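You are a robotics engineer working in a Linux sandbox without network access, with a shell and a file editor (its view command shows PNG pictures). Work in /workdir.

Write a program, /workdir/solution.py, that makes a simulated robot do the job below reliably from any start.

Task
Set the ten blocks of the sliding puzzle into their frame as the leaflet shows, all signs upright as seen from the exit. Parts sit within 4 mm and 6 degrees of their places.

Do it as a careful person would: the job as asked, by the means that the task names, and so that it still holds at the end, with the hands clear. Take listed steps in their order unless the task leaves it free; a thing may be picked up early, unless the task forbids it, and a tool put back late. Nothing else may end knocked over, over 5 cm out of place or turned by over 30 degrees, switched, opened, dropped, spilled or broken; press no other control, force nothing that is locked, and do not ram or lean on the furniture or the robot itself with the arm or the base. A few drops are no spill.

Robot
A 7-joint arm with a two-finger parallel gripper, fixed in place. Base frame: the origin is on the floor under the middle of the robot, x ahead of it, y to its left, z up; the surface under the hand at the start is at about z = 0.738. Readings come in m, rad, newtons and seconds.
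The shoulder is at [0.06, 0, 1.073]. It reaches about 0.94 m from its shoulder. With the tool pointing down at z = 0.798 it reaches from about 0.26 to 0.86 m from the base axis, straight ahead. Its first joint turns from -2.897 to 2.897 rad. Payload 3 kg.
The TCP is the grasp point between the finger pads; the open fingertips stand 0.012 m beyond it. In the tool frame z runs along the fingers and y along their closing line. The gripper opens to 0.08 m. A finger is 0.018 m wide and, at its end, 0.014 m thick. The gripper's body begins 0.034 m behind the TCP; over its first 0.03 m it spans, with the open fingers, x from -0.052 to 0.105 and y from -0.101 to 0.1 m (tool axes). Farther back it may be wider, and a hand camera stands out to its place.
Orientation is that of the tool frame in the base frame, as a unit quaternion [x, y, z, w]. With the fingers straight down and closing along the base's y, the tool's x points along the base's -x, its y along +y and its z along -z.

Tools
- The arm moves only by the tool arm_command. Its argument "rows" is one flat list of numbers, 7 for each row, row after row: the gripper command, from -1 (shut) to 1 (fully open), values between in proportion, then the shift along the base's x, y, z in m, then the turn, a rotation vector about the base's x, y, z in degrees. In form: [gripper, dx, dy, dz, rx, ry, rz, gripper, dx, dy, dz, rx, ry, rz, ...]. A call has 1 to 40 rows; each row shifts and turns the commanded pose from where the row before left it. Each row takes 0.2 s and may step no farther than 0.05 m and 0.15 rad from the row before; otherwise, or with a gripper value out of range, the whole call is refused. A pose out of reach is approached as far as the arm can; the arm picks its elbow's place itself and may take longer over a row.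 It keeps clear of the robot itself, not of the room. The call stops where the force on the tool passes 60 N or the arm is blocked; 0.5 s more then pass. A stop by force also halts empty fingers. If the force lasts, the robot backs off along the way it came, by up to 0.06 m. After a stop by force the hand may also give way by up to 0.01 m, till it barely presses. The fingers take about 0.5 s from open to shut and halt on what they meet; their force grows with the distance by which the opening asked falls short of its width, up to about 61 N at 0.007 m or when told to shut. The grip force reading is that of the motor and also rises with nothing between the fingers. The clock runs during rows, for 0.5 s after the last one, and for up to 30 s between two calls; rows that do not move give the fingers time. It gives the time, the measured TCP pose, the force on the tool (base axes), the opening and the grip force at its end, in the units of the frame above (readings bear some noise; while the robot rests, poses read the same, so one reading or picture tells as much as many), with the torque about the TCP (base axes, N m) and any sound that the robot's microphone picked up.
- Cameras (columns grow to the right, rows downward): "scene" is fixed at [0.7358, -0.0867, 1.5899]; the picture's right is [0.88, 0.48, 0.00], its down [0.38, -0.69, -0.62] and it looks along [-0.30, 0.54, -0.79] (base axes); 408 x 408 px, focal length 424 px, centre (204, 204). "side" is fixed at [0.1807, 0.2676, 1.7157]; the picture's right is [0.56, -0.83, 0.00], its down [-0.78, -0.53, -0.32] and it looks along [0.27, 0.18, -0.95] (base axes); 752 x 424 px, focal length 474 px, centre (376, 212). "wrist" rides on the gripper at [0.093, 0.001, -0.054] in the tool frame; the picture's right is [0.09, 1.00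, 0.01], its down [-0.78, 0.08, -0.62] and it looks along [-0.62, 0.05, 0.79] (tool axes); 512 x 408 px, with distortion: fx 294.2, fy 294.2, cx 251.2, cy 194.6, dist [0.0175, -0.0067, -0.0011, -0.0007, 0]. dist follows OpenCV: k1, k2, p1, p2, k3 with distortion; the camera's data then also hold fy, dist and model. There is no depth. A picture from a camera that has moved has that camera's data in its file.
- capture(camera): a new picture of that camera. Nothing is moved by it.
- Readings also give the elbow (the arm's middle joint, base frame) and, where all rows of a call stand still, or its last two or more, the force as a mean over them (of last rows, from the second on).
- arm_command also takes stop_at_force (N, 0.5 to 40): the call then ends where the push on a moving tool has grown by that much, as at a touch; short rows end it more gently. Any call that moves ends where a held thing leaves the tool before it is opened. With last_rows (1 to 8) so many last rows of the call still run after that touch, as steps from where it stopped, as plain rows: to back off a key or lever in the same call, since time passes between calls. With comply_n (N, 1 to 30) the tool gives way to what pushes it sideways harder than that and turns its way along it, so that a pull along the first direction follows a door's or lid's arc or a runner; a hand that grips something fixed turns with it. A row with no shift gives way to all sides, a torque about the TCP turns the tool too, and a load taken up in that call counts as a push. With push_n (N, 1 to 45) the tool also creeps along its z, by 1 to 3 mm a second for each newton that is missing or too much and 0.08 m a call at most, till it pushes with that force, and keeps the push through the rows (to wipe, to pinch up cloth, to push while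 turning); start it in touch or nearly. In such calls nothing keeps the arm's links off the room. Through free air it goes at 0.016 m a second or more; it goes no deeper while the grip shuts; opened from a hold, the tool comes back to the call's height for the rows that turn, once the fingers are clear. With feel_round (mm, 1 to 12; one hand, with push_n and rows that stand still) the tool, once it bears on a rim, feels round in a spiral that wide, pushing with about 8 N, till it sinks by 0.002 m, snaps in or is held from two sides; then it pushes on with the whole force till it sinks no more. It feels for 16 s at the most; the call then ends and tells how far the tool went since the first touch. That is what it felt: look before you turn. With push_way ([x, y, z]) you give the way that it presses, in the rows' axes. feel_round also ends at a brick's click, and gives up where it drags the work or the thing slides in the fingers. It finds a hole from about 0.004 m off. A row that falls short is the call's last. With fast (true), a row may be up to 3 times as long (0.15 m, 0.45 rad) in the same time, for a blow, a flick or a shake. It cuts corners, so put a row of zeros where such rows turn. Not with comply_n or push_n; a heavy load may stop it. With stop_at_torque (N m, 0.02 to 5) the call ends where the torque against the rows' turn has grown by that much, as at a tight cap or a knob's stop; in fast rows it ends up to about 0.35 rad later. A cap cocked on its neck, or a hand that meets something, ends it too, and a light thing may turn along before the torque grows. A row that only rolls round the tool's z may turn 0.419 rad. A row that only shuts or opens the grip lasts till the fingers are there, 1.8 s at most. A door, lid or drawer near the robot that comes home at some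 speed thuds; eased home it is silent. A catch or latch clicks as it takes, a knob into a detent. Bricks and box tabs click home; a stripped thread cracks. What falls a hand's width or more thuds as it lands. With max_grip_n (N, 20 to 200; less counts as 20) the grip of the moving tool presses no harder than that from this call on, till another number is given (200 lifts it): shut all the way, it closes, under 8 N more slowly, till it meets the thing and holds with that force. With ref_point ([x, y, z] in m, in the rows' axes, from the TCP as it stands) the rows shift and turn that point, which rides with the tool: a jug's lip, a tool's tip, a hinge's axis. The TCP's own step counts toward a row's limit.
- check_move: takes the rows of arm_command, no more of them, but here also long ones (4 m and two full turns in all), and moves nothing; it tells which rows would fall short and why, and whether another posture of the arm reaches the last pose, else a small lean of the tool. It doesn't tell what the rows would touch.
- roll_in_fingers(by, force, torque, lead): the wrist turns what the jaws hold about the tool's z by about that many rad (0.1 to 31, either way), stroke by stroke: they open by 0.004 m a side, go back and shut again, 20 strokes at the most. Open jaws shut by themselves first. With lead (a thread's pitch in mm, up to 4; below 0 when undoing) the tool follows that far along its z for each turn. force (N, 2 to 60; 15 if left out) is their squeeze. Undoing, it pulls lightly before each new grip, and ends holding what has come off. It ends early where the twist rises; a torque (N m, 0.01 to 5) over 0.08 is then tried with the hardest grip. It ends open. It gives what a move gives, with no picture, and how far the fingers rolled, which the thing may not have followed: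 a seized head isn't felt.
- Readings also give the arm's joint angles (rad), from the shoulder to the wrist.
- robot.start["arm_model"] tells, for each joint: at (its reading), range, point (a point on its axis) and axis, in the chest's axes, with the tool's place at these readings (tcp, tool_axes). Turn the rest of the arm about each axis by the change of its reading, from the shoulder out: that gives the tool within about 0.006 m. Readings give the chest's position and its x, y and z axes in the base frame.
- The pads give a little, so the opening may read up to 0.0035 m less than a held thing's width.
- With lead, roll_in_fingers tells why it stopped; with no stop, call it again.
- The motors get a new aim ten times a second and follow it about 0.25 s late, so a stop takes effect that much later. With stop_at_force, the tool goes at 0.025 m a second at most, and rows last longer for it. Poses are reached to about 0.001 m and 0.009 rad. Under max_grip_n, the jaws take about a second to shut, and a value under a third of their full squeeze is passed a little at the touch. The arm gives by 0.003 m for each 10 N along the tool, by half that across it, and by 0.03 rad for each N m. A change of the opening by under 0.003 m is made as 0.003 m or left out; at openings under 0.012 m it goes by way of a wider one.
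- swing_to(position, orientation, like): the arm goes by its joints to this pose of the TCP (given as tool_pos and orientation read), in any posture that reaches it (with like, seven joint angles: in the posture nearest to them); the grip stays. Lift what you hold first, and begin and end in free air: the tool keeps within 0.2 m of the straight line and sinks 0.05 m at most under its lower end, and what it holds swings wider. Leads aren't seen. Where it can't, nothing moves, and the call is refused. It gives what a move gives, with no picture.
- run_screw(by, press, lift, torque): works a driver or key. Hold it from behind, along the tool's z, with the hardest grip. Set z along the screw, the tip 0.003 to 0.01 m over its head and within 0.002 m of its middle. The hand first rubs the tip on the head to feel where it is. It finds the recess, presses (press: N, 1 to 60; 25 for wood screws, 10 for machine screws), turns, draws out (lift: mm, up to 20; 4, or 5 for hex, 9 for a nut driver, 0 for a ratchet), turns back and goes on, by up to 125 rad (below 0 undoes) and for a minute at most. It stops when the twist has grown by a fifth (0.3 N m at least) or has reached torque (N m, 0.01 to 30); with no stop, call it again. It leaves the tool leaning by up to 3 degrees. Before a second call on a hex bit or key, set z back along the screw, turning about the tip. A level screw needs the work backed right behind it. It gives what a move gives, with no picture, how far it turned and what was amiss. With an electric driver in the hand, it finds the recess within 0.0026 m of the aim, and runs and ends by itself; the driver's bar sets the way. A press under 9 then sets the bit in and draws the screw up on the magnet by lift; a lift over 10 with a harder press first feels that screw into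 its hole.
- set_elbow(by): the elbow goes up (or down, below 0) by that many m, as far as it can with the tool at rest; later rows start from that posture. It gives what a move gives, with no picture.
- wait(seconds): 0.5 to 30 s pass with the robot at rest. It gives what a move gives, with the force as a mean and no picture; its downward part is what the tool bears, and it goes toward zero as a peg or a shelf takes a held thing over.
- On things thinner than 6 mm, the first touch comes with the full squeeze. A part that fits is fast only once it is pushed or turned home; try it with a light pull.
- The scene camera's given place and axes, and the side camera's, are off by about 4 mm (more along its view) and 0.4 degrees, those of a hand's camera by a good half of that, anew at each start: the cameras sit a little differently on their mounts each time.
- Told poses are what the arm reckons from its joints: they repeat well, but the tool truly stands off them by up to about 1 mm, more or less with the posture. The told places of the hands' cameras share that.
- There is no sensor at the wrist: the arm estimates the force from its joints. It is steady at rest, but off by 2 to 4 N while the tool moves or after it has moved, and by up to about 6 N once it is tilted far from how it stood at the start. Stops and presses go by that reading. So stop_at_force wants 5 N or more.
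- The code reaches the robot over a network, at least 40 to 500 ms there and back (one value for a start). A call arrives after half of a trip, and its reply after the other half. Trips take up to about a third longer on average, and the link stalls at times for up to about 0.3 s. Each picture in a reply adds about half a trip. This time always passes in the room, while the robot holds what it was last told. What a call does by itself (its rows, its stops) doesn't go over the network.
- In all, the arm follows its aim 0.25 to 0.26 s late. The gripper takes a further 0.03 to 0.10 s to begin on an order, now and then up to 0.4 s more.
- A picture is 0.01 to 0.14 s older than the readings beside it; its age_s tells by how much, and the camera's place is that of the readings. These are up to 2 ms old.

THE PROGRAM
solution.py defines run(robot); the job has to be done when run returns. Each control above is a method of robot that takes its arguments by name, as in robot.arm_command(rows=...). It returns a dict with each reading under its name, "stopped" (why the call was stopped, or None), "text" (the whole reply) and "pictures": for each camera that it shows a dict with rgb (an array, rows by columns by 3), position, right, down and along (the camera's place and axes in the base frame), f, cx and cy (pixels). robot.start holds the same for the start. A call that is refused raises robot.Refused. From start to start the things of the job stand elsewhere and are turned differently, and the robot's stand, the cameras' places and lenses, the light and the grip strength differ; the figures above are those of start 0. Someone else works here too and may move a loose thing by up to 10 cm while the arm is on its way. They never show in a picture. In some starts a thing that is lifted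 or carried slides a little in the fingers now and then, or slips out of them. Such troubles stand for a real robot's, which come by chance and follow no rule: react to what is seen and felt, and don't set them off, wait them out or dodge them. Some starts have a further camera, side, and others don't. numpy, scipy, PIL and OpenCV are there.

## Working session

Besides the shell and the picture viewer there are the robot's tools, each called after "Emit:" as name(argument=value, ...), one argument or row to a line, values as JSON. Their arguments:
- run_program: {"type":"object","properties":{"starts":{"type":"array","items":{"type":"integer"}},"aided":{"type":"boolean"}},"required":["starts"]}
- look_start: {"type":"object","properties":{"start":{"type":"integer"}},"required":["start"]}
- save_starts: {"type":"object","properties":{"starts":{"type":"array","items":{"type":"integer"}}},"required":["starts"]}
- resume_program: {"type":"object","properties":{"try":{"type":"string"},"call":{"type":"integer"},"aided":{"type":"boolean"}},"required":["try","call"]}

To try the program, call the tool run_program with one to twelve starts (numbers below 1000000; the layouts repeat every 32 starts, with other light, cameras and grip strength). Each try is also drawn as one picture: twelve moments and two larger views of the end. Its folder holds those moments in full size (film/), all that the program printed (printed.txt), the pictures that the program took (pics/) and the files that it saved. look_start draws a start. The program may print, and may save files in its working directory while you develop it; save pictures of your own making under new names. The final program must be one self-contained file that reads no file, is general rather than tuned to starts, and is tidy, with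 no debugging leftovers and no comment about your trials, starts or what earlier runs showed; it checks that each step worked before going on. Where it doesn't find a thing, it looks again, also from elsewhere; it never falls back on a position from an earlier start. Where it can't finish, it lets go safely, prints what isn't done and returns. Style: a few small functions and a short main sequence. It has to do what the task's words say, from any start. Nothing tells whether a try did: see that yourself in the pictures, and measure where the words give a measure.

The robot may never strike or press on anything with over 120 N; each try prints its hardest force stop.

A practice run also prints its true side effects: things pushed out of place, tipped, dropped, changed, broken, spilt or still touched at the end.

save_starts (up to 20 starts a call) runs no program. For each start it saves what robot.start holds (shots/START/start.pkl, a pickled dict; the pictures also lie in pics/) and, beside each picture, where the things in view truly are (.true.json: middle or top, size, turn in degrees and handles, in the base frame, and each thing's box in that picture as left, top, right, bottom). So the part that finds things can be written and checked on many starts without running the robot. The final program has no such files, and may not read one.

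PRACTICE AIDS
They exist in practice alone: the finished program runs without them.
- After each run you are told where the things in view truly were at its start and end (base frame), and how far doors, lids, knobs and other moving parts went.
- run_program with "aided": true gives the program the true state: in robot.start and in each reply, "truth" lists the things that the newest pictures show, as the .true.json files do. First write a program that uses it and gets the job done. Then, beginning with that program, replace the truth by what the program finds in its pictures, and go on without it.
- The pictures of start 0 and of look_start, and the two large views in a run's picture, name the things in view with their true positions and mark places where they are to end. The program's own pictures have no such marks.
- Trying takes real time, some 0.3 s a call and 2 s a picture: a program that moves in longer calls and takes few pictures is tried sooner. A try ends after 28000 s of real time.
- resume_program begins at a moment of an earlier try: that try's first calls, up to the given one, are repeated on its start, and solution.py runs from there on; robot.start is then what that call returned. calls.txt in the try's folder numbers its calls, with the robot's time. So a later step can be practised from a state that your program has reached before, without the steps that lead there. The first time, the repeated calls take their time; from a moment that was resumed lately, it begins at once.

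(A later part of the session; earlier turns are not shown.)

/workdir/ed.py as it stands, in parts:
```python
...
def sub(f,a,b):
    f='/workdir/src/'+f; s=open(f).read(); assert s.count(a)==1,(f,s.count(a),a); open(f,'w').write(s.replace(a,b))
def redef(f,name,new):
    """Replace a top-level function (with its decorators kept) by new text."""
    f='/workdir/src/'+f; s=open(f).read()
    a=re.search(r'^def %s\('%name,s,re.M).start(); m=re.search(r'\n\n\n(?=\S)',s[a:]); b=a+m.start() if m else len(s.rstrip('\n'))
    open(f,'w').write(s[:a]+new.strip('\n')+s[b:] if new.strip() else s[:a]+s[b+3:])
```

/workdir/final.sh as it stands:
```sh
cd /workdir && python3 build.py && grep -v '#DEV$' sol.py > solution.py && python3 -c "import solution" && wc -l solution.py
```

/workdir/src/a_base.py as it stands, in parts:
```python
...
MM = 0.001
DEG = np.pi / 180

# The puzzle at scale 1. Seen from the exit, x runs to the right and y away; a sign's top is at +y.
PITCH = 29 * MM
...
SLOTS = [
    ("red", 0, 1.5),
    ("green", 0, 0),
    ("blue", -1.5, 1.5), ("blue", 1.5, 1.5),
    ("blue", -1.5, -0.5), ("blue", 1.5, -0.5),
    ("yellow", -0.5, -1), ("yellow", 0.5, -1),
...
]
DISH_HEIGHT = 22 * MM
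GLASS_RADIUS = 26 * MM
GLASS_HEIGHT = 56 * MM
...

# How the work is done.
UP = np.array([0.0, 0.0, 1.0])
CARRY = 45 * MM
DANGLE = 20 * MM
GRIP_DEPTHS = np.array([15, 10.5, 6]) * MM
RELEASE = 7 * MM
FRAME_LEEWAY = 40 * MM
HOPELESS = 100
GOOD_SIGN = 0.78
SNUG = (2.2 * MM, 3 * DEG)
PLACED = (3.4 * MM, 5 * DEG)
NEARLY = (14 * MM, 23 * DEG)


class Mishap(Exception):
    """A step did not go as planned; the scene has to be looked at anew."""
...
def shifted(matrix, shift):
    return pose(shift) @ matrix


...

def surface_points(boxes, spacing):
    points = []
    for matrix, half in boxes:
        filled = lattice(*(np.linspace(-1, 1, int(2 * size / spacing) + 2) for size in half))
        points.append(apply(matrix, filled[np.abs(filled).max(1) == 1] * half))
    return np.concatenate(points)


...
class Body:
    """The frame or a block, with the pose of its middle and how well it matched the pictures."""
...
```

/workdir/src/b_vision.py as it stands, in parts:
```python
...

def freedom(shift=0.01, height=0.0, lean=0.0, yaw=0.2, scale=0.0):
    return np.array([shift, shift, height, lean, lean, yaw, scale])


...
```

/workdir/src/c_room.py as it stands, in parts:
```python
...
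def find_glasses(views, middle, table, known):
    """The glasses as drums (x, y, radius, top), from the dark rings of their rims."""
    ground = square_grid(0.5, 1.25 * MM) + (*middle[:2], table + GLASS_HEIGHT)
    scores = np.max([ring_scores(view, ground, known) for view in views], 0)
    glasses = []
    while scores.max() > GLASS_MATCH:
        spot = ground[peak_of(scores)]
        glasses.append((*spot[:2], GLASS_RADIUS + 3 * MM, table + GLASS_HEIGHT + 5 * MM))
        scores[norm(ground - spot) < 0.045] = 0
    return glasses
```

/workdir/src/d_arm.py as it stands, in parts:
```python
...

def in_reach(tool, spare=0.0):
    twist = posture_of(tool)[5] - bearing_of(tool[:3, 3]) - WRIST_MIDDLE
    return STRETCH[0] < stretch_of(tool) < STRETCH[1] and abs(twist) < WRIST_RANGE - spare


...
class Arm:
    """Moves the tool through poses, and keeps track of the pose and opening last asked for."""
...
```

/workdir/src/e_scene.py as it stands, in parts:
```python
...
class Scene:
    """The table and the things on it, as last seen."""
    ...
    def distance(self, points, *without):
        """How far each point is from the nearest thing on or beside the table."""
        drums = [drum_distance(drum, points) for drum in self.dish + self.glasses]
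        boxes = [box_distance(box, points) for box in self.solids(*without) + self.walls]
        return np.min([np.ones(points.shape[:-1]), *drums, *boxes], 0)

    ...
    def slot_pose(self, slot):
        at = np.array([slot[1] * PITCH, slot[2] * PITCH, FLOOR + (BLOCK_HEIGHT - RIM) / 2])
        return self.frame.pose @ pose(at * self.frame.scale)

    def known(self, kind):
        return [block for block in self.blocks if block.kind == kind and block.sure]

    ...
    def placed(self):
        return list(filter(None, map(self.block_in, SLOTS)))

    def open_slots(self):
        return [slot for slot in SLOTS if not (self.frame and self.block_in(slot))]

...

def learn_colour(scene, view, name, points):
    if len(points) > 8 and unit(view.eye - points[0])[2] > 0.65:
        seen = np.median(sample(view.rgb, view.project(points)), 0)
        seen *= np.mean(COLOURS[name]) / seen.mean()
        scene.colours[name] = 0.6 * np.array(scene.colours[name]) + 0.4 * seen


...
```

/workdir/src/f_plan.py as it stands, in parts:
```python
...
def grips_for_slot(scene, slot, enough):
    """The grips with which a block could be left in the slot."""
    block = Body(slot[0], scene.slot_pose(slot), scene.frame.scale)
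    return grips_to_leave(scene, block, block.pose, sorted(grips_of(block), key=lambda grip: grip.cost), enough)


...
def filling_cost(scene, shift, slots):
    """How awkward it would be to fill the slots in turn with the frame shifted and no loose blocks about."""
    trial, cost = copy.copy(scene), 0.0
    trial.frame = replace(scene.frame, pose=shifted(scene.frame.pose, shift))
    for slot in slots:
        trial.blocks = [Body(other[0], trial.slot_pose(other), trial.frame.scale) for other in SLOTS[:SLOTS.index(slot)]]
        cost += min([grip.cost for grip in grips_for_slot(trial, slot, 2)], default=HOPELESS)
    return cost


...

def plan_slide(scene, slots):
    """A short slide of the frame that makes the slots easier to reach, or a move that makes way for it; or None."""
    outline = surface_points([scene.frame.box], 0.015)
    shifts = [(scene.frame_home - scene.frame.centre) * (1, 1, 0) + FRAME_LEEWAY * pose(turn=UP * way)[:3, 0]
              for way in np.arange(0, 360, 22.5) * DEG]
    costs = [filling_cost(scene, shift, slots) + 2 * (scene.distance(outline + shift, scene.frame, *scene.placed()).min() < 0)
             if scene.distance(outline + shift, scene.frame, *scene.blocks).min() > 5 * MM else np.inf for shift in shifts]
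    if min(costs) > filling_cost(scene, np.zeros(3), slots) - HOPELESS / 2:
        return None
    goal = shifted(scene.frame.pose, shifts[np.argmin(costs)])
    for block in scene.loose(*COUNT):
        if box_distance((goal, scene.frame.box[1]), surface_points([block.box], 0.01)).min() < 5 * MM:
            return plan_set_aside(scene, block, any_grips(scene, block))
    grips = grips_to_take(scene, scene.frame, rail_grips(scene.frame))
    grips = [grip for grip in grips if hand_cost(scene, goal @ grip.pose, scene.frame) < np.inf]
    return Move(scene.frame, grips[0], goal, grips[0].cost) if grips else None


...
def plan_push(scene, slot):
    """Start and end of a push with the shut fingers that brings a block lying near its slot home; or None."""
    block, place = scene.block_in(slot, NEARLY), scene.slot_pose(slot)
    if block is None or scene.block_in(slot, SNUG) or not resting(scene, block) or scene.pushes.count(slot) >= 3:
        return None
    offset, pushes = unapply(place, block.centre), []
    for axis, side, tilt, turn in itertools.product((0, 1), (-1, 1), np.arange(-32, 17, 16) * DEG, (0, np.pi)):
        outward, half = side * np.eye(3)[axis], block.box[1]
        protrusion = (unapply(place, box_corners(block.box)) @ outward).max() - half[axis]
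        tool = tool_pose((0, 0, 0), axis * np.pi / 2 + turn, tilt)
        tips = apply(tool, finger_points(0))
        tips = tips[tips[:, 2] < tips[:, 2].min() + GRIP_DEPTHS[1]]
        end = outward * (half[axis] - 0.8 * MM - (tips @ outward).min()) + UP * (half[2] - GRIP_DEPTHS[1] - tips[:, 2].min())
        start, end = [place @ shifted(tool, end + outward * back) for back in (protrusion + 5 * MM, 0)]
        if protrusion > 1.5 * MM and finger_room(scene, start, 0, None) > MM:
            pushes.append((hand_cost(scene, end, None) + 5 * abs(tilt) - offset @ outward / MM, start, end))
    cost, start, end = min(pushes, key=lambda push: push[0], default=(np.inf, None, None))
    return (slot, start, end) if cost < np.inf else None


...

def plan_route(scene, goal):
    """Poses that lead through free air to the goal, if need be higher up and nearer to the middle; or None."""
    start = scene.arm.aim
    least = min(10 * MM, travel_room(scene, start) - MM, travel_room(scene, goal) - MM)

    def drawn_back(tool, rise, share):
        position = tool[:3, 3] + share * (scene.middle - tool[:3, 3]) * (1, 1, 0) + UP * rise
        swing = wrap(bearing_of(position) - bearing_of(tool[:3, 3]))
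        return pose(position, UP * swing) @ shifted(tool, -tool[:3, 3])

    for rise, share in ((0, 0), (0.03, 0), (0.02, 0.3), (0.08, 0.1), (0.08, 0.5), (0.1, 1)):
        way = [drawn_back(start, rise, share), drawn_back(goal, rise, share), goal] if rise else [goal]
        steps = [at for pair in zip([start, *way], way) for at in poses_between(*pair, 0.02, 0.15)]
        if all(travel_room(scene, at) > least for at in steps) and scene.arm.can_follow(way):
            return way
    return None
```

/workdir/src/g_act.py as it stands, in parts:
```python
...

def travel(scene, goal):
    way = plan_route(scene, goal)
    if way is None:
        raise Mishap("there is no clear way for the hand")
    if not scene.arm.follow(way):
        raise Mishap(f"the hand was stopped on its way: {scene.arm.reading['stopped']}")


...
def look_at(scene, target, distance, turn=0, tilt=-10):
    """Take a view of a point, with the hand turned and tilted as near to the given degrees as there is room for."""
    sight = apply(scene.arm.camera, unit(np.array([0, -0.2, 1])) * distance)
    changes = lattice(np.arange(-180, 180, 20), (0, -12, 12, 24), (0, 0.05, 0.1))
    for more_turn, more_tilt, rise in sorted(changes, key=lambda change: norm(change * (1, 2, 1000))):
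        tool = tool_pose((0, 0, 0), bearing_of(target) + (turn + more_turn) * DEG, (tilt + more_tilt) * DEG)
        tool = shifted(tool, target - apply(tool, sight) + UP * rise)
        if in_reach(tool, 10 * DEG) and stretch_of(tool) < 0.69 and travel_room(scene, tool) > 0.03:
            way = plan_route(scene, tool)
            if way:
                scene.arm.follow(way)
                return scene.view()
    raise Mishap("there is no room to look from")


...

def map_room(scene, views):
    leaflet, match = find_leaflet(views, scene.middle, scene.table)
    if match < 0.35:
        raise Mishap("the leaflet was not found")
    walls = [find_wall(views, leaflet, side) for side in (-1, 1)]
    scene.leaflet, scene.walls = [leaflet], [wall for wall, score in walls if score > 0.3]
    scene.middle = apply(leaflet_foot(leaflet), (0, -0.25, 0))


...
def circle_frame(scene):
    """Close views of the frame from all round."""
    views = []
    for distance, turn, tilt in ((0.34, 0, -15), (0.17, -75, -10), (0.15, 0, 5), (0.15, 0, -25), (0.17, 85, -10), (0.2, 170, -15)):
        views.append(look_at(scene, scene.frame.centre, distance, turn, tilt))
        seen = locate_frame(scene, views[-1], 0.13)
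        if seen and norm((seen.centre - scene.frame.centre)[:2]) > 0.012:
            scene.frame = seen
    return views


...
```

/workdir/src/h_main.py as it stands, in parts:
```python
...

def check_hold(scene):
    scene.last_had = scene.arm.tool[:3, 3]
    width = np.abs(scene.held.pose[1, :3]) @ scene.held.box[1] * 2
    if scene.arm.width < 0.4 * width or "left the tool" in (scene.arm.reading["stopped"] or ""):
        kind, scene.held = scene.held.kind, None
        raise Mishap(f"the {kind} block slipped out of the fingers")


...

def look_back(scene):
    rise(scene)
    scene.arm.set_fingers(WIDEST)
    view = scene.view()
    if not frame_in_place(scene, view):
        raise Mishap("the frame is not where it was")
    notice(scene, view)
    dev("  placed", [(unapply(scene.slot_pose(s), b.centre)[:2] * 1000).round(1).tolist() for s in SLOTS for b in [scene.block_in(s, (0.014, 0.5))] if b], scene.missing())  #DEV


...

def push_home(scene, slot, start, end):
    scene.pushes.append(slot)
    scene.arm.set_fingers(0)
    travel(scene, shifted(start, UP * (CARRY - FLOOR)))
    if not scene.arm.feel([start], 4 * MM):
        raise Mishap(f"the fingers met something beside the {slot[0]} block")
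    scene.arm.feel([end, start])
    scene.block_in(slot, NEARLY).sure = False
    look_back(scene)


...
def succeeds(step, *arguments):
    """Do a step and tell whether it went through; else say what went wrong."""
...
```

```bash
cd /workdir && python3 - <<'EOF'
from ed import *
sub('c_room.py','table + GLASS_HEIGHT + 5 * MM','table + GLASS_HEIGHT + 9 * MM')
sub('f_plan.py','''        trial.blocks = [Body(other[0], trial.slot_pose(other), trial.frame.scale) for other in SLOTS[:SLOTS.index(slot)]]
''','''        trial.blocks = [trial.block_for(other) for other in SLOTS[:SLOTS.index(slot)]]
''')
sub('f_plan.py','''    block = Body(slot[0], scene.slot_pose(slot), scene.frame.scale)
''','''    block = scene.block_for(slot)
''')
sub('e_scene.py','''    def known(self, kind):''','''    def block_for(self, slot):
        """A block as it is to lie in the slot."""
        return Body(slot[0], self.slot_pose(slot), self.frame.scale)

    def known(self, kind):''')
sub('f_plan.py','''def plan_slide(scene, slots):
    """A short slide of the frame that makes the slots easier to reach, or a move that makes way for it; or None."""
    outline = surface_points([scene.frame.box], 0.015)
''','''def sliding_cost(scene, shift, slots):
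    """The filling cost after a slide of the frame: more if loose blocks are in its way, infinite if other things."""
    outline = surface_points([scene.frame.box], 0.015) + shift
    if scene.distance(outline, scene.frame, *scene.blocks).min() < 5 * MM:
        return np.inf
    return filling_cost(scene, shift, slots) + 2 * (scene.distance(outline, scene.frame, *scene.placed()).min() < 0)


def plan_slide(scene, slots):
    """A short slide of the frame that makes the slots easier to reach, or a move that makes way for it; or None."""
''')
sub('f_plan.py','''    costs = [filling_cost(scene, shift, slots) + 2 * (scene.distance(outline + shift, scene.frame, *scene.placed()).min() < 0)
             if scene.distance(outline + shift, scene.frame, *scene.blocks).min() > 5 * MM else np.inf for shift in shifts]
''','''    costs = [sliding_cost(scene, shift, slots) for shift in shifts]
''')
sub('f_plan.py','''        end = outward * (half[axis] - 0.8 * MM - (tips @ outward).min()) + UP * (half[2] - GRIP_DEPTHS[1] - tips[:, 2].min())
        start, end = [place @ shifted(tool, end + outward * back) for back in (protrusion + 5 * MM, 0)]
''','''        home = (outward * (half[axis] - 0.8 * MM - (tips @ outward).min())
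                + UP * (half[2] - GRIP_DEPTHS[1] - tips[:, 2].min()))
        start, end = [place @ shifted(tool, home + outward * back) for back in (protrusion + 5 * MM, 0)]
''')
sub('g_act.py','''    for distance, turn, tilt in ((0.34, 0, -15), (0.17, -75, -10), (0.15, 0, 5), (0.15, 0, -25), (0.17, 85, -10), (0.2, 170, -15)):
''','''    for distance, turn, tilt in ((0.34, 0, -15), (0.17, -75, -10), (0.15, 0, 5), (0.15, 0, -25), (0.17, 85, -10),
                                 (0.2, 170, -15)):
''')
sub('g_act.py','for more_turn, more_tilt, rise in','for more_turn, more_tilt, higher in')
sub('g_act.py','+ UP * rise)','+ UP * higher)')
s=open('src/f_plan.py').read(); a=s.index('def plan_route'); import re
open('src/f_plan.py','w').write(s[:a]+re.sub(r'\brise\b','lift',s[a:]))
def doc(f,head,text): sub(f,head+'\n',head+'\n    """'+text+'"""\n')
doc('a_base.py','def surface_points(boxes, spacing):','Points that cover the faces of the boxes.')
doc('b_vision.py','def freedom(shift=0.01, height=0.0, lean=0.0, yaw=0.2, scale=0.0):','How far each of the seven numbers of a fit may be expected to change; 0 keeps it fixed.')
doc('d_arm.py','def in_reach(tool, spare=0.0):',"Whether the arm reaches a tool pose, with an angle to spare at the wrist's last joint.")
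doc('e_scene.py','def learn_colour(scene, view, name, points):','Adapt a typical colour to how it looks at these points.')
doc('g_act.py','def travel(scene, goal):','Bring the tool to a pose through free air.')
doc('g_act.py','def map_room(scene, views):','Find the leaflet and the walls beside it.')
doc('h_main.py','def check_hold(scene):','Make sure that the block is still between the fingers.')
doc('h_main.py','def look_back(scene):','Lift the empty hand and see what lies under it.')
doc('h_main.py','def push_home(scene, slot, start, end):','Push a block the last bit into its slot with the shut fingers.')
redef('h_main.py','run','''
def surveyed_scene(arm):
    """The scene; where a survey fails, another is made from other angles."""
    for turn in (0, 25, -25):
        scene = Scene(arm)
        if succeeds(survey, scene, turn):
            break
    return scene


def finish(scene):
    """Leave the hand empty and clear, and tell how far the job has got."""
    if not succeeds(free_hand, scene) and scene.held:
        succeeds(lower_and_release, scene)
    left = [f"{kind} block at ({x}, {y})" for kind, x, y in scene.open_slots()]
    print(f"Not done: {', '.join(left)}." if left else "All ten blocks are in their places.")


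def run(robot):
    scene = surveyed_scene(Arm(robot))
    if scene.frame and scene.frame.sure:
        for step in [assemble] + [resume] * RETRIES:
            if succeeds(step, scene):
                break
    finish(scene)
''')
sub('a_base.py','''# How the work is done.
UP = np.array([0.0, 0.0, 1.0])
CARRY = 45 * MM
DANGLE = 20 * MM
GRIP_DEPTHS = np.array([15, 10.5, 6]) * MM
RELEASE = 7 * MM
FRAME_LEEWAY = 40 * MM
HOPELESS = 100
GOOD_SIGN = 0.78
SNUG = (2.2 * MM, 3 * DEG)
PLACED = (3.4 * MM, 5 * DEG)
NEARLY = (14 * MM, 23 * DEG)
''','''# How the work is done.
CARRY = 45 * MM                             # height over the table at which a block is carried
DANGLE = 20 * MM                            # more height for a block that may hang askew
GRIP_DEPTHS = np.array([15, 10.5, 6]) * MM  # how far the fingers reach down a block's sides
RELEASE = 7 * MM                            # how much wider the fingers go to let go
FRAME_LEEWAY = 40 * MM                      # how far the frame is slid if its slots are out of reach
HOPELESS = 100                              # the cost of a slot that no grip can fill
GOOD_SIGN = 0.78                            # the correlation from which a sign counts as seen
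RETRIES = 20

# Distance and angle from its slot within which a block is left alone, counts as placed, or can be pushed home.
SNUG = (2.2 * MM, 3 * DEG)
PLACED = (3.4 * MM, 5 * DEG)
NEARLY = (14 * MM, 23 * DEG)
''')
sub('a_base.py','''DEG = np.pi / 180
''','''DEG = np.pi / 180
UP = np.array([0.0, 0.0, 1.0])
''')
sub('a_base.py''',''']
DISH_HEIGHT''',''']

# What stands beside the leaflet.
DISH_HEIGHT''')
EOF
sh final.sh; awk 'length>120{print NR": "$0}' solution.py; sh mk.sh
```

```text
2027 solution.py
```

Emit:
run_program(
  starts=[106,107,108,109,110,111,112,113,114,115,116,117],
  aided=true,
)

```text
start 106: the program ran to its end; ended at 434 s after 240 calls; force stops 0; side effects: none; picture: runs/022_start106/film.png
truly, at the start (base frame, m): puzzle frame middle [0.482, 0.507, 0.759], turned -48.0 degrees; big red block middle [0.575, 0.407, 0.76], turned -47.0 degrees; wide green block middle [0.385, 0.68, 0.76], turned -137.0 degrees; long blue block middle [0.327, 0.299, 0.76], turned -73.0 degrees; long blue block middle [0.565, 0.614, 0.76], turned 74.0 degrees; long blue block middle [0.406, 0.371, 0.76], turned 62.0 degrees; long blue block middle [0.709, 0.427, 0.76], turned 140.0 degrees; small yellow block middle [0.387, 0.616, 0.76], turned -135.0 degrees; small yellow block middle [0.471, 0.318, 0.76], turned 168.0 degrees; small yellow block middle [0.319, 0.487, 0.76], turned -113.0 degrees; small yellow block middle [0.638, 0.479, 0.76], turned -87.0 degrees; drip dish middle [0.721, 0.23, 0.76], turned 3.0 degrees
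truly, at the end (base frame, m): puzzle frame middle [0.482, 0.507, 0.759], turned -48.0 degrees; big red block middle [0.516, 0.54, 0.77], turned -48.0 degrees; wide green block middle [0.482, 0.509, 0.77], turned -48.0 degrees; long blue block middle [0.547, 0.505, 0.77], turned -48.0 degrees; long blue block middle [0.503, 0.463, 0.77], turned -47.0 degrees; long blue block middle [0.485, 0.574, 0.77], turned -48.0 degrees; long blue block middle [0.44, 0.532, 0.77], turned -47.0 degrees; small yellow block middle [0.47, 0.475, 0.77], turned -46.0 degrees; small yellow block middle [0.405, 0.5, 0.77], turned -48.0 degrees; small yellow block middle [0.469, 0.432, 0.77], turned -47.0 degrees; small yellow block middle [0.449, 0.5, 0.77], turned -47.0 degrees; leaflet middle [0.65, 0.73, 0.872], turned -46.0 degrees; small tea glass middle [0.819, 0.472, 0.775], turned -29.0 degrees; small tea glass middle [0.844, 0.388, 0.775], turned -36.0 degrees; drip dish middle [0.721, 0.23, 0.76], turned 3.0 degrees
truly, parts that move: room door lever turns from 0 (shut) to 40 (open) degrees: -0 at the start, -0 to -0 on the way, -0 at the end
All ten blocks are in their places.

start 107: the program ran to its end; ended at 497 s after 217 calls; force stops 0; side effects: none; picture: runs/022_start107/film.png
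truly, at the start (base frame, m): puzzle frame middle [0.493, 0.483, 0.741], turned -29.0 degrees; big red block middle [0.625, 0.567, 0.742], turned -56.0 degrees; wide green block middle [0.409, 0.598, 0.742], turned -113.0 degrees; long blue block middle [0.3, 0.359, 0.742], turned 123.0 degrees; long blue block middle [0.355, 0.544, 0.742], turned -11.0 degrees; long blue block middle [0.543, 0.628, 0.742], turned 90.0 degrees; long blue block middle [0.434, 0.687, 0.742], turned 43.0 degrees; small yellow block middle [0.648, 0.345, 0.742], turned 65.0 degrees; small yellow block middle [0.287, 0.544, 0.742], turned -117.0 degrees; small yellow block middle [0.679, 0.441, 0.742], turned 47.0 degrees; small yellow block middle [0.613, 0.234, 0.742], turned 22.0 degrees
truly, at the end (base frame, m): puzzle frame middle [0.494, 0.484, 0.741], turned -28.0 degrees; big red block middle [0.513, 0.52, 0.752], turned -29.0 degrees; wide green block middle [0.493, 0.485, 0.752], turned -28.0 degrees; long blue block middle [0.549, 0.501, 0.752], turned -28.0 degrees; long blue block middle [0.478, 0.539, 0.752], turned -28.0 degrees; long blue block middle [0.524, 0.454, 0.752], turned -28.0 degrees; long blue block middle [0.452, 0.493, 0.752], turned -28.0 degrees; small yellow block middle [0.493, 0.455, 0.752], turned -27.0 degrees; small yellow block middle [0.469, 0.466, 0.752], turned -26.0 degrees; small yellow block middle [0.433, 0.457, 0.752], turned -28.0 degrees; small yellow block middle [0.504, 0.419, 0.752], turned -28.0 degrees; leaflet middle [0.729, 0.665, 0.858], turned -40.0 degrees; small tea glass middle [0.788, 0.427, 0.761], turned -7.0 degrees; small tea glass middle [0.817, 0.345, 0.761], turned -19.0 degrees; drip dish middle [0.792, 0.198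, 0.743], turned 13.0 degrees; small tea glass middle [0.899, 0.309, 0.761], turned -23.0 degrees
Setback: the green block is not where it was.
All ten blocks are in their places.

start 108: the program ran to its end; ended at 427 s after 225 calls; force stops 0; side effects: none; picture: runs/022_start108/film.png
truly, at the start (base frame, m): puzzle frame middle [0.487, 0.39, 0.739], turned 134.0 degrees; big red block middle [0.736, 0.306, 0.74], turned 68.0 degrees; wide green block middle [0.402, 0.655, 0.74], turned 100.0 degrees; long blue block middle [0.599, 0.441, 0.74], turned -139.0 degrees; long blue block middle [0.601, 0.179, 0.74], turned 85.0 degrees; long blue block middle [0.544, 0.557, 0.74], turned -1.0 degrees; long blue block middle [0.274, 0.458, 0.74], turned -148.0 degrees; small yellow block middle [0.654, 0.472, 0.74], turned 171.0 degrees; small yellow block middle [0.623, 0.583, 0.74], turned -150.0 degrees; small yellow block middle [0.629, 0.251, 0.74], turned -106.0 degrees; small yellow block middle [0.639, 0.372, 0.74], turned 52.0 degrees
truly, at the end (base frame, m): puzzle frame middle [0.486, 0.39, 0.739], turned 134.0 degrees; big red block middle [0.457, 0.36, 0.75], turned 134.0 degrees; wide green block middle [0.487, 0.389, 0.75], turned 134.0 degrees; long blue block middle [0.485, 0.331, 0.75], turned 134.0 degrees; long blue block middle [0.525, 0.368, 0.75], turned 134.0 degrees; long blue block middle [0.427, 0.391, 0.75], turned 134.0 degrees; long blue block middle [0.467, 0.43, 0.75], turned 134.0 degrees; small yellow block middle [0.515, 0.398, 0.75], turned 135.0 degrees; small yellow block middle [0.497, 0.459, 0.75], turned 134.0 degrees; small yellow block middle [0.554, 0.397, 0.75], turned 134.0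 degrees; small yellow block middle [0.495, 0.418, 0.75], turned 134.0 degrees; small tea glass middle [0.829, 0.338, 0.761], turned -90.0 degrees; leaflet middle [0.823, 0.631, 0.858], turned -44.0 degrees; small tea glass middle [0.915, 0.344, 0.761], turned -36.0 degrees; drip dish middle [0.852, 0.155, 0.74], turned -57.0 degrees
Setback: the green block is not where it was.
All ten blocks are in their places.

start 109: the program ran to its end; ended at 408 s after 233 calls; force stops 0; side effects: none; picture: runs/022_start109/film.png
truly, at the start (base frame, m): puzzle frame middle [0.498, 0.454, 0.74], turned -51.0 degrees; big red block middle [0.269, 0.603, 0.741], turned 141.0 degrees; wide green block middle [0.52, 0.269, 0.741], turned -150.0 degrees; long blue block middle [0.457, 0.707, 0.741], turned -54.0 degrees; long blue block middle [0.377, 0.513, 0.741], turned 45.0 degrees; long blue block middle [0.773, 0.364, 0.741], turned -61.0 degrees; long blue block middle [0.601, 0.592, 0.741], turned 145.0 degrees; small yellow block middle [0.667, 0.356, 0.741], turned -86.0 degrees; small yellow block middle [0.524, 0.612, 0.741], turned 76.0 degrees; small yellow block middle [0.432, 0.314, 0.741], turned -44.0 degrees; small yellow block middle [0.692, 0.282, 0.741], turned -59.0 degrees
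truly, at the end (base frame, m): puzzle frame middle [0.499, 0.455, 0.74], turned -51.0 degrees; big red block middle [0.532, 0.483, 0.75], turned -51.0 degrees; wide green block middle [0.499, 0.456, 0.75], turned -51.0 degrees; long blue block middle [0.56, 0.449, 0.75], turned -51.0 degrees; long blue block middle [0.505, 0.516, 0.75], turned -51.0 degrees; long blue block middle [0.461, 0.48, 0.75], turned -51.0 degrees; long blue block middle [0.516, 0.413, 0.75], turned -51.0 degrees; small yellow block middle [0.468, 0.449, 0.75], turned -51.0 degrees; small yellow block middle [0.427, 0.453, 0.75], turned -51.0 degrees; small yellow block middle [0.486, 0.426, 0.75], turned -52.0 degrees; small yellow block middle [0.483, 0.385, 0.75], turned -51.0 degrees; leaflet middle [0.747, 0.644, 0.858], turned -48.0 degrees; small tea glass middle [0.839, 0.329, 0.758], turned -50.0 degrees; small tea glass middle [0.893, 0.285, 0.758], turned -50.0 degrees; drip dish middle [0.788, 0.158, 0.741], turned -72.0 degrees
All ten blocks are in their places.

start 110: the program ran to its end; ended at 495 s after 204 calls; force stops 0; side effects: none; picture: runs/022_start110/film.png
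truly, at the start (base frame, m): puzzle frame middle [0.552, 0.544, 0.753], turned -126.0 degrees; big red block middle [0.663, 0.411, 0.754], turned 32.0 degrees; wide green block middle [0.269, 0.633, 0.754], turned -73.0 degrees; long blue block middle [0.715, 0.522, 0.754], turned 82.0 degrees; long blue block middle [0.399, 0.556, 0.754], turned 112.0 degrees; long blue block middle [0.497, 0.344, 0.754], turned -177.0 degrees; long blue block middle [0.506, 0.441, 0.754], turned -40.0 degrees; small yellow block middle [0.567, 0.388, 0.754], turned -59.0 degrees; small yellow block middle [0.33, 0.465, 0.754], turned 103.0 degrees; small yellow block middle [0.544, 0.267, 0.754], turned -143.0 degrees; small yellow block middle [0.326, 0.717, 0.754], turned -3.0 degrees
truly, at the end (base frame, m): puzzle frame middle [0.552, 0.544, 0.753], turned -126.0 degrees; big red block middle [0.586, 0.521, 0.764], turned -126.0 degrees; wide green block middle [0.552, 0.544, 0.764], turned -125.0 degrees; long blue block middle [0.715, 0.522, 0.754], turned 82.0 degrees; long blue block middle [0.609, 0.553, 0.764], turned -126.0 degrees; long blue block middle [0.561, 0.488, 0.764], turned -126.0 degrees; long blue block middle [0.565, 0.585, 0.764], turned -126.0 degrees; small yellow block middle [0.567, 0.388, 0.754], turned -59.0 degrees; small yellow block middle [0.33, 0.465, 0.754], turned 103.0 degrees; small yellow block middle [0.544, 0.267, 0.754], turned -143.0 degrees; small yellow block middle [0.326, 0.717, 0.754], turned -3.0 degrees; leaflet middle [0.689, 0.727, 0.877], turned -40.0 degrees; small tea glass middle [0.759, 0.448, 0.772], turned 17.0 degrees; small tea glass middle [0.862, 0.429, 0.772], turned -25.0 degrees; drip dish middle [0.75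, 0.23, 0.755], turned -49.0 degrees; small tea glass middle [0.888, 0.305, 0.772], turned -12.0 degrees
Setback: the hand can't bring a blue block to its place.
Setback: the hand can't bring a blue block to its place.
Setback: the hand can't bring a blue block to its place.
Setback: the hand can't bring a blue block to its place.
Setback: the hand can't bring a blue block to its place.
Setback: the hand can't bring a blue block to its place.
Setback: the hand can't bring a blue block to its place.
Setback: the hand can't bring a blue block to its place.
Setback: the hand can't bring a blue block to its place.
Setback: the hand can't bring a blue block to its place.
Setback: the hand can't bring a blue block to its place.
Setback: the hand can't bring a blue block to its place.
Setback: the hand can't bring a blue block to its place.
Setback: the hand can't bring a blue block to its place.
Setback: the hand can't bring a blue block to its place.
Setback: the hand can't bring a blue block to its place.
Setback: the hand can't bring a blue block to its place.
Setback: the hand can't bring a blue block to its place.
Setback: the hand can't bring a blue block to its place.
Setback: the hand can't bring a blue block to its place.
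Setback: the hand can't bring a blue block to its place.
Not done: blue block at (1.5, -0.5), yellow block at (-0.5, -1), yellow block at (0.5, -1), yellow block at (-1.5, -2), yellow block at (1.5, -2).

start 111: the program ran to its end; ended at 395 s after 204 calls; force stops 0; side effects: none; picture: runs/022_start111/film.png
truly, at the start (base frame, m): puzzle frame middle [0.455, 0.496, 0.754], turned -38.0 degrees; big red block middle [0.58, 0.332, 0.755], turned -176.0 degrees; wide green block middle [0.336, 0.246, 0.755], turned 157.0 degrees; long blue block middle [0.642, 0.434, 0.755], turned -27.0 degrees; long blue block middle [0.295, 0.38, 0.755], turned -18.0 degrees; long blue block middle [0.304, 0.645, 0.755], turned 81.0 degrees; long blue block middle [0.331, 0.56, 0.755], turned -119.0 degrees; small yellow block middle [0.247, 0.471, 0.755], turned -93.0 degrees; small yellow block middle [0.501, 0.297, 0.755], turned 165.0 degrees; small yellow block middle [0.427, 0.227, 0.755], turned 22.0 degrees; small yellow block middle [0.599, 0.541, 0.755], turned -3.0 degrees; drip dish middle [0.657, 0.16, 0.756], turned -52.0 degrees
truly, at the end (base frame, m): puzzle frame middle [0.456, 0.496, 0.754], turned -38.0 degrees; big red block middle [0.482, 0.529, 0.765], turned -38.0 degrees; wide green block middle [0.455, 0.496, 0.765], turned -38.0 degrees; long blue block middle [0.481, 0.461, 0.765], turned -38.0 degrees; long blue block middle [0.415, 0.512, 0.765], turned -38.0 degrees; long blue block middle [0.516, 0.504, 0.765], turned -38.0 degrees; long blue block middle [0.45, 0.556, 0.765], turned -38.0 degrees; small yellow block middle [0.427, 0.483, 0.765], turned -38.0 degrees; small yellow block middle [0.448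, 0.466, 0.765], turned -39.0 degrees; small yellow block middle [0.388, 0.479, 0.765], turned -38.0 degrees; small yellow block middle [0.455, 0.428, 0.765], turned -37.0 degrees; leaflet middle [0.741, 0.596, 0.874], turned -50.0 degrees; small tea glass middle [0.743, 0.321, 0.774], turned -77.0 degrees; small tea glass middle [0.808, 0.298, 0.774], turned -49.0 degrees; drip dish middle [0.657, 0.16, 0.756], turned -52.0 degrees
All ten blocks are in their places.

start 112: the program ran to its end; ended at 557 s after 294 calls; force stops 0; side effects: none; picture: runs/022_start112/film.png
truly, at the start (base frame, m): puzzle frame middle [0.693, 0.498, 0.753], turned -42.0 degrees; big red block middle [0.319, 0.575, 0.754], turned -76.0 degrees; wide green block middle [0.538, 0.253, 0.754], turned -179.0 degrees; long blue block middle [0.577, 0.542, 0.754], turned 168.0 degrees; long blue block middle [0.403, 0.615, 0.754], turned 87.0 degrees; long blue block middle [0.363, 0.431, 0.754], turned -1.0 degrees; long blue block middle [0.459, 0.537, 0.754], turned 124.0 degrees; small yellow block middle [0.388, 0.569, 0.754], turned -90.0 degrees; small yellow block middle [0.407, 0.776, 0.754], turned -125.0 degrees; small yellow block middle [0.538, 0.401, 0.754], turned -6.0 degrees; small yellow block middle [0.582, 0.613, 0.754], turned 143.0 degrees
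truly, at the end (base frame, m): puzzle frame middle [0.653, 0.498, 0.753], turned -42.0 degrees; big red block middle [0.682, 0.531, 0.764], turned -42.0 degrees; wide green block middle [0.653, 0.5, 0.764], turned -42.0 degrees; long blue block middle [0.676, 0.459, 0.764], turned -42.0 degrees; long blue block middle [0.715, 0.501, 0.764], turned -42.0 degrees; long blue block middle [0.612, 0.518, 0.764], turned -42.0 degrees; long blue block middle [0.65, 0.56, 0.764], turned -42.0 degrees; small yellow block middle [0.623, 0.489, 0.764], turned -42.0 degrees; small yellow block middle [0.647, 0.427, 0.764], turned -42.0 degrees; small yellow block middle [0.645, 0.468, 0.764], turned -41.0 degrees; small yellow block middle [0.582, 0.486, 0.764], turned -42.0 degrees; small tea glass middle [0.788, 0.423, 0.774], turned -30.0 degrees; small tea glass middle [0.87, 0.401, 0.774], turned -18.0 degrees; leaflet middle [0.72, 0.759, 0.876], turned -39.0 degrees; drip dish middle [0.777, 0.248, 0.754], turned -85.0 degrees; small tea glass middle [0.928, 0.343, 0.774], turned -5.0 degrees
Setback: the red block slipped out of the fingers.
Setback: the yellow block slipped out of the fingers.
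All ten blocks are in their places.

start 113: the program ran to its end; ended at 480 s after 249 calls; force stops 0; side effects: none; picture: runs/022_start113/film.png
truly, at the start (base frame, m): puzzle frame middle [0.475, 0.5, 0.757], turned 56.0 degrees; big red block middle [0.294, 0.567, 0.758], turned -63.0 degrees; wide green block middle [0.587, 0.367, 0.758], turned 111.0 degrees; long blue block middle [0.378, 0.407, 0.758], turned -144.0 degrees; long blue block middle [0.336, 0.277, 0.758], turned -18.0 degrees; long blue block middle [0.231, 0.389, 0.758], turned -151.0 degrees; long blue block middle [0.648, 0.42, 0.758], turned -142.0 degrees; small yellow block middle [0.345, 0.723, 0.758], turned 85.0 degrees; small yellow block middle [0.367, 0.674, 0.758], turned -17.0 degrees; small yellow block middle [0.485, 0.267, 0.758], turned -98.0 degrees; small yellow block middle [0.681, 0.535, 0.758], turned 14.0 degrees
truly, at the end (base frame, m): puzzle frame middle [0.469, 0.504, 0.757], turned 57.0 degrees; big red block middle [0.433, 0.527, 0.768], turned 57.0 degrees; wide green block middle [0.467, 0.504, 0.768], turned 57.0 degrees; long blue block middle [0.41, 0.492, 0.768], turned 57.0 degrees; long blue block middle [0.502, 0.532, 0.768], turned 56.0 degrees; long blue block middle [0.457, 0.563, 0.768], turned 56.0 degrees; long blue block middle [0.456, 0.462, 0.768], turned 57.0 degrees; small yellow block middle [0.492, 0.438, 0.768], turned 57.0 degrees; small yellow block middle [0.483, 0.477, 0.768], turned 56.0 degrees; small yellow block middle [0.498, 0.5, 0.768], turned 55.0 degrees; small yellow block middle [0.538, 0.509, 0.768], turned 57.0 degrees; leaflet middle [0.671, 0.769, 0.876], turned -42.0 degrees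; small tea glass middle [0.804, 0.453, 0.776], turned -39.0 degrees; drip dish middle [0.725, 0.277, 0.758], turned 9.0 degrees; small tea glass middle [0.843, 0.388, 0.776], turned -47.0 degrees
Setback: the yellow block slipped out of the fingers.
Setback: the frame is not where it was.
All ten blocks are in their places.

start 114: the program ran to its end; ended at 420 s after 243 calls; force stops 0; side effects: none; picture: runs/022_start114/film.png
truly, at the start (base frame, m): puzzle frame middle [0.481, 0.514, 0.753], turned -43.0 degrees; big red block middle [0.484, 0.68, 0.754], turned 97.0 degrees; wide green block middle [0.712, 0.407, 0.754], turned 13.0 degrees; long blue block middle [0.383, 0.714, 0.754], turned -28.0 degrees; long blue block middle [0.578, 0.245, 0.754], turned -150.0 degrees; long blue block middle [0.428, 0.343, 0.754], turned -50.0 degrees; long blue block middle [0.423, 0.245, 0.754], turned 44.0 degrees; small yellow block middle [0.309, 0.686, 0.754], turned -91.0 degrees; small yellow block middle [0.618, 0.605, 0.754], turned -162.0 degrees; small yellow block middle [0.354, 0.523, 0.754], turned -73.0 degrees; small yellow block middle [0.362, 0.588, 0.754], turned 133.0 degrees
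truly, at the end (base frame, m): puzzle frame middle [0.554, 0.453, 0.753], turned -43.0 degrees; big red block middle [0.582, 0.483, 0.763], turned -44.0 degrees; wide green block middle [0.554, 0.454, 0.763], turned -43.0 degrees; long blue block middle [0.575, 0.416, 0.763], turned -43.0 degrees; long blue block middle [0.553, 0.511, 0.763], turned -43.0 degrees; long blue block middle [0.612, 0.454, 0.763], turned -43.0 degrees; long blue block middle [0.516, 0.472, 0.763], turned -43.0 degrees; small yellow block middle [0.488, 0.443, 0.763], turned -43.0 degrees; small yellow block middle [0.546, 0.386, 0.763], turned -44.0 degrees; small yellow block middle [0.546, 0.424, 0.763], turned -42.0 degrees; small yellow block middle [0.526, 0.442, 0.763], turned -42.0 degrees; leaflet middle [0.768, 0.683, 0.868], turned -44.0 degrees; small tea glass middle [0.824, 0.414, 0.773], turned -29.0 degrees; small tea glass middle [0.871, 0.364, 0.773], turned -45.0 degrees; drip dish middle [0.797, 0.224, 0.755], turned -3.0 degrees; small tea glass middle [0.911, 0.308, 0.773], turned -45.0 degrees
All ten blocks are in their places.

start 115: the program did not end by itself; ended at 28517 s after 11743 calls; force stops 0; side effects: none; picture: runs/022_start115/film.png
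truly, at the start (base frame, m): puzzle frame middle [0.108, 0.669, 0.757], turned -74.0 degrees; big red block middle [-0.143, 0.778, 0.758], turned 157.0 degrees; wide green block middle [0.136, 0.525, 0.758], turned -175.0 degrees; long blue block middle [0.233, 0.561, 0.758], turned -35.0 degrees; long blue block middle [0.027, 0.524, 0.758], turned -58.0 degrees; long blue block middle [-0.092, 0.666, 0.758], turned 176.0 degrees; long blue block middle [0.336, 0.579, 0.758], turned -19.0 degrees; small yellow block middle [0.232, 0.434, 0.758], turned -41.0 degrees; small yellow block middle [-0.02, 0.794, 0.758], turned 23.0 degrees; small yellow block middle [-0.142, 0.6, 0.758], turned 42.0 degrees; small yellow block middle [0.099, 0.437, 0.758], turned 32.0 degrees; drip dish middle [0.47, 0.551, 0.758], turned -50.0 degrees
truly, at the end (base frame, m): puzzle frame middle [0.108, 0.669, 0.757], turned -74.0 degrees; big red block middle [-0.143, 0.778, 0.758], turned 157.0 degrees; wide green block middle [0.136, 0.525, 0.758], turned -175.0 degrees; long blue block middle [0.233, 0.561, 0.758], turned -35.0 degrees; long blue block middle [0.027, 0.524, 0.758], turned -58.0 degrees; long blue block middle [-0.092, 0.666, 0.758], turned 176.0 degrees; long blue block middle [0.336, 0.579, 0.758], turned -19.0 degrees; small yellow block middle [0.232, 0.434, 0.758], turned -41.0 degrees; small yellow block middle [-0.02, 0.794, 0.758], turned 23.0 degrees; small yellow block middle [-0.142, 0.6, 0.758], turned 42.0 degrees; small yellow block middle [0.099, 0.437, 0.758], turned 32.0 degrees; leaflet middle [0.16, 0.933, 0.876], turned -6.0 degrees
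Setback: the hand can't bring a red block to its place.
Setback: the hand can't bring a red block to its place.
Setback: the hand can't bring a red block to its place.
Setback: the hand can't bring a red block to its place.
Setback: the hand can't bring a red block to its place.
Setback: the hand can't bring a red block to its place.
Setback: the hand can't bring a red block to its place.
Setback: the hand can't bring a red block to its place.
Setback: the hand can't bring a red block to its place.
Setback: the hand can't bring a red block to its place.
Setback: the hand can't bring a red block to its place.
Setback: the hand can't bring a red block to its place.
Setback: the hand can't bring a red block to its place.
Setback: the hand can't bring a red block to its place.
Setback: the hand can't bring a red block to its place.
Setback: the hand can't bring a red block to its place.
Setback: the hand can't bring a red block to its place.
Setback: the hand can't bring a red block to its place.
Setback: the hand can't bring a red block to its place.
Setback: the hand can't bring a red block to its place.
Setback: the hand can't bring a red block to its place.
Not done: red block at (0, 1.5), green block at (0, 0), blue block at (-1.5, 1.5), blue block at (1.5, 1.5), blue block at (-1.5, -0.5), blue block at (1.5, -0.5), yellow block at (-0.5, -1), yellow block at (0.5, -1), yellow block at (-1.5, -2), yellow block at (1.5, -2).

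start 116: the program ran to its end; ended at 416 s after 242 calls; force stops 0; side effects: none; picture: runs/022_start116/film.png
truly, at the start (base frame, m): puzzle frame middle [0.338, 0.279, 0.751], turned -40.0 degrees; big red block middle [0.551, 0.409, 0.753], turned 3.0 degrees; wide green block middle [0.715, 0.208, 0.753], turned -47.0 degrees; long blue block middle [0.636, 0.532, 0.753], turned 101.0 degrees; long blue block middle [0.743, 0.27, 0.753], turned -125.0 degrees; long blue block middle [0.576, 0.277, 0.753], turned 11.0 degrees; long blue block middle [0.632, 0.354, 0.753], turned 125.0 degrees; small yellow block middle [0.288, 0.411, 0.753], turned 83.0 degrees; small yellow block middle [0.622, 0.141, 0.753], turned 113.0 degrees; small yellow block middle [0.716, 0.436, 0.753], turned -38.0 degrees; small yellow block middle [0.585, 0.202, 0.753], turned 98.0 degrees
truly, at the end (base frame, m): puzzle frame middle [0.338, 0.28, 0.751], turned -40.0 degrees; big red block middle [0.368, 0.316, 0.763], turned -40.0 degrees; wide green block middle [0.339, 0.281, 0.763], turned -40.0 degrees; long blue block middle [0.365, 0.239, 0.763], turned -40.0 degrees; long blue block middle [0.294, 0.299, 0.763], turned -39.0 degrees; long blue block middle [0.405, 0.286, 0.763], turned -40.0 degrees; long blue block middle [0.333, 0.346, 0.763], turned -40.0 degrees; small yellow block middle [0.329, 0.245, 0.763], turned -39.0 degrees; small yellow block middle [0.264, 0.263, 0.763], turned -40.0 degrees; small yellow block middle [0.336, 0.203, 0.763], turned -40.0 degrees; small yellow block middle [0.307, 0.266, 0.763], turned -39.0 degrees
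All ten blocks are in their places.

start 117: the program ran to its end; ended at 370 s after 217 calls; force stops 0; side effects: none; picture: runs/022_start117/film.png
truly, at the start (base frame, m): puzzle frame middle [0.507, -0.005, 0.745], turned 84.0 degrees; big red block middle [0.718, 0.1, 0.746], turned -36.0 degrees; wide green block middle [0.775, 0.247, 0.746], turned 125.0 degrees; long blue block middle [0.709, -0.043, 0.746], turned 132.0 degrees; long blue block middle [0.821, 0.081, 0.746], turned 133.0 degrees; long blue block middle [0.752, -0.088, 0.746], turned 153.0 degrees; long blue block middle [0.408, -0.133, 0.746], turned -60.0 degrees; small yellow block middle [0.804, 0.183, 0.746], turned 28.0 degrees; small yellow block middle [0.756, -0.203, 0.746], turned -6.0 degrees; small yellow block middle [0.611, -0.216, 0.746], turned -7.0 degrees; small yellow block middle [0.566, -0.16, 0.746], turned -73.0 degrees; room door lever middle [0.179, 0.489, 1.016], turned to -0.0 degrees (shut 0.0, open 40.0)
truly, at the end (base frame, m): puzzle frame middle [0.507, -0.005, 0.745], turned 84.0 degrees; big red block middle [0.46, 0.0, 0.756], turned 84.0 degrees; wide green block middle [0.506, -0.006, 0.756], turned 84.0 degrees; long blue block middle [0.465, 0.047, 0.756], turned 84.0 degrees; long blue block middle [0.526, 0.04, 0.756], turned 84.0 degrees; long blue block middle [0.455, -0.046, 0.756], turned 84.0 degrees; long blue block middle [0.516, -0.054, 0.756], turned 84.0 degrees; small yellow block middle [0.562, -0.058, 0.756], turned 84.0 degrees; small yellow block middle [0.572, 0.035, 0.756], turned 84.0 degrees; small yellow block middle [0.536, -0.024, 0.756], turned 86.0 degrees; small yellow block middle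 [0.538, 0.008, 0.756], turned 85.0 degrees; small tea glass middle [0.817, -0.255, 0.761], turned -42.0 degrees; drip dish middle [0.663, -0.364, 0.745], turned -83.0 degrees; leaflet middle [0.971, -0.055, 0.862], turned -93.0 degrees; small tea glass middle [0.849, -0.329, 0.761], turned -146.0 degrees
truly, parts that move: room door lever turns from 0 (shut) to 40 (open) degrees: -0 at the start, -0 to -0 on the way, -0 at the end
All ten blocks are in their places.
```

```bash
cd /workdir && python3 chk.py 022
```

```text
022_start106 OK 2.3mm 2deg calls 240 cpu 78 t 434 aside 1
     [96] PUSH ('red', 0, 1.5) [107] PUSH ('green', 0, 0)
022_start107 OK 2.1mm 2deg calls 217 cpu 73 t 497 aside 0
     [67] green is not where it was
022_start108 OK 1.9mm 1deg calls 225 cpu 106 t 427 aside 1
     [66] green is not where it was
022_start109 OK 1.9mm 1deg calls 233 cpu 72 t 408 aside 2
022_start110 FAIL 222.9mm 131deg calls 204 cpu 202 t 494 aside 0
     [123] hand can't bring a blue to its place [127] hand can't bring a blue to its place [131] hand can't bring a blue to its place [135] hand can't bring a blue to its place [139] hand can't bring a blue to its place [143] hand can't bring a blue to its place [147] hand can't bring a blue to its place [151] hand can't bring a blue to its place [155] hand can't bring a blue to its place [159] hand can't bring a blue to its place [163] hand can't bring a blue to its place [167] hand can't bring a blue to its place [171] hand can't bring a blue to its place [175] hand can't bring a blue to its place [179] hand can't bring a blue to its place [183] hand can't bring a blue to its place [187] hand can't bring a blue to its place [191] hand can't bring a blue to its place [195] hand can't bring a blue to its place [199] hand can't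 bring a blue to its place [203] hand can't bring a blue to its pla
022_start111 OK 2.0mm 1deg calls 204 cpu 73 t 394 aside 0
022_start112 OK 2.7mm 1deg calls 294 cpu 89 t 557 aside 3
     [88] red slipped [97] PUSH ('red', 0, 1.5) [239] yellow slipped
022_start113 OK 2.3mm 2deg calls 249 cpu 76 t 479 aside 0
     [104] RELOOK [131] examine blue [134] PUSH ('blue', -1.5, 1.5) [205] yellow slipped [241] frame is not where it was
022_start114 OK 1.9mm 1deg calls 243 cpu 76 t 420 aside 2
     [58] RELOOK
runs/022_start115 no log
022_start116 OK 2.2mm 1deg calls 242 cpu 75 t 416 aside 1
     [156] PUSH ('yellow', -0.5, -1) [185] PUSH ('yellow', -0.5, -1)
022_start117 OK 2.0mm 2deg calls 217 cpu 67 t 370 aside 1
```

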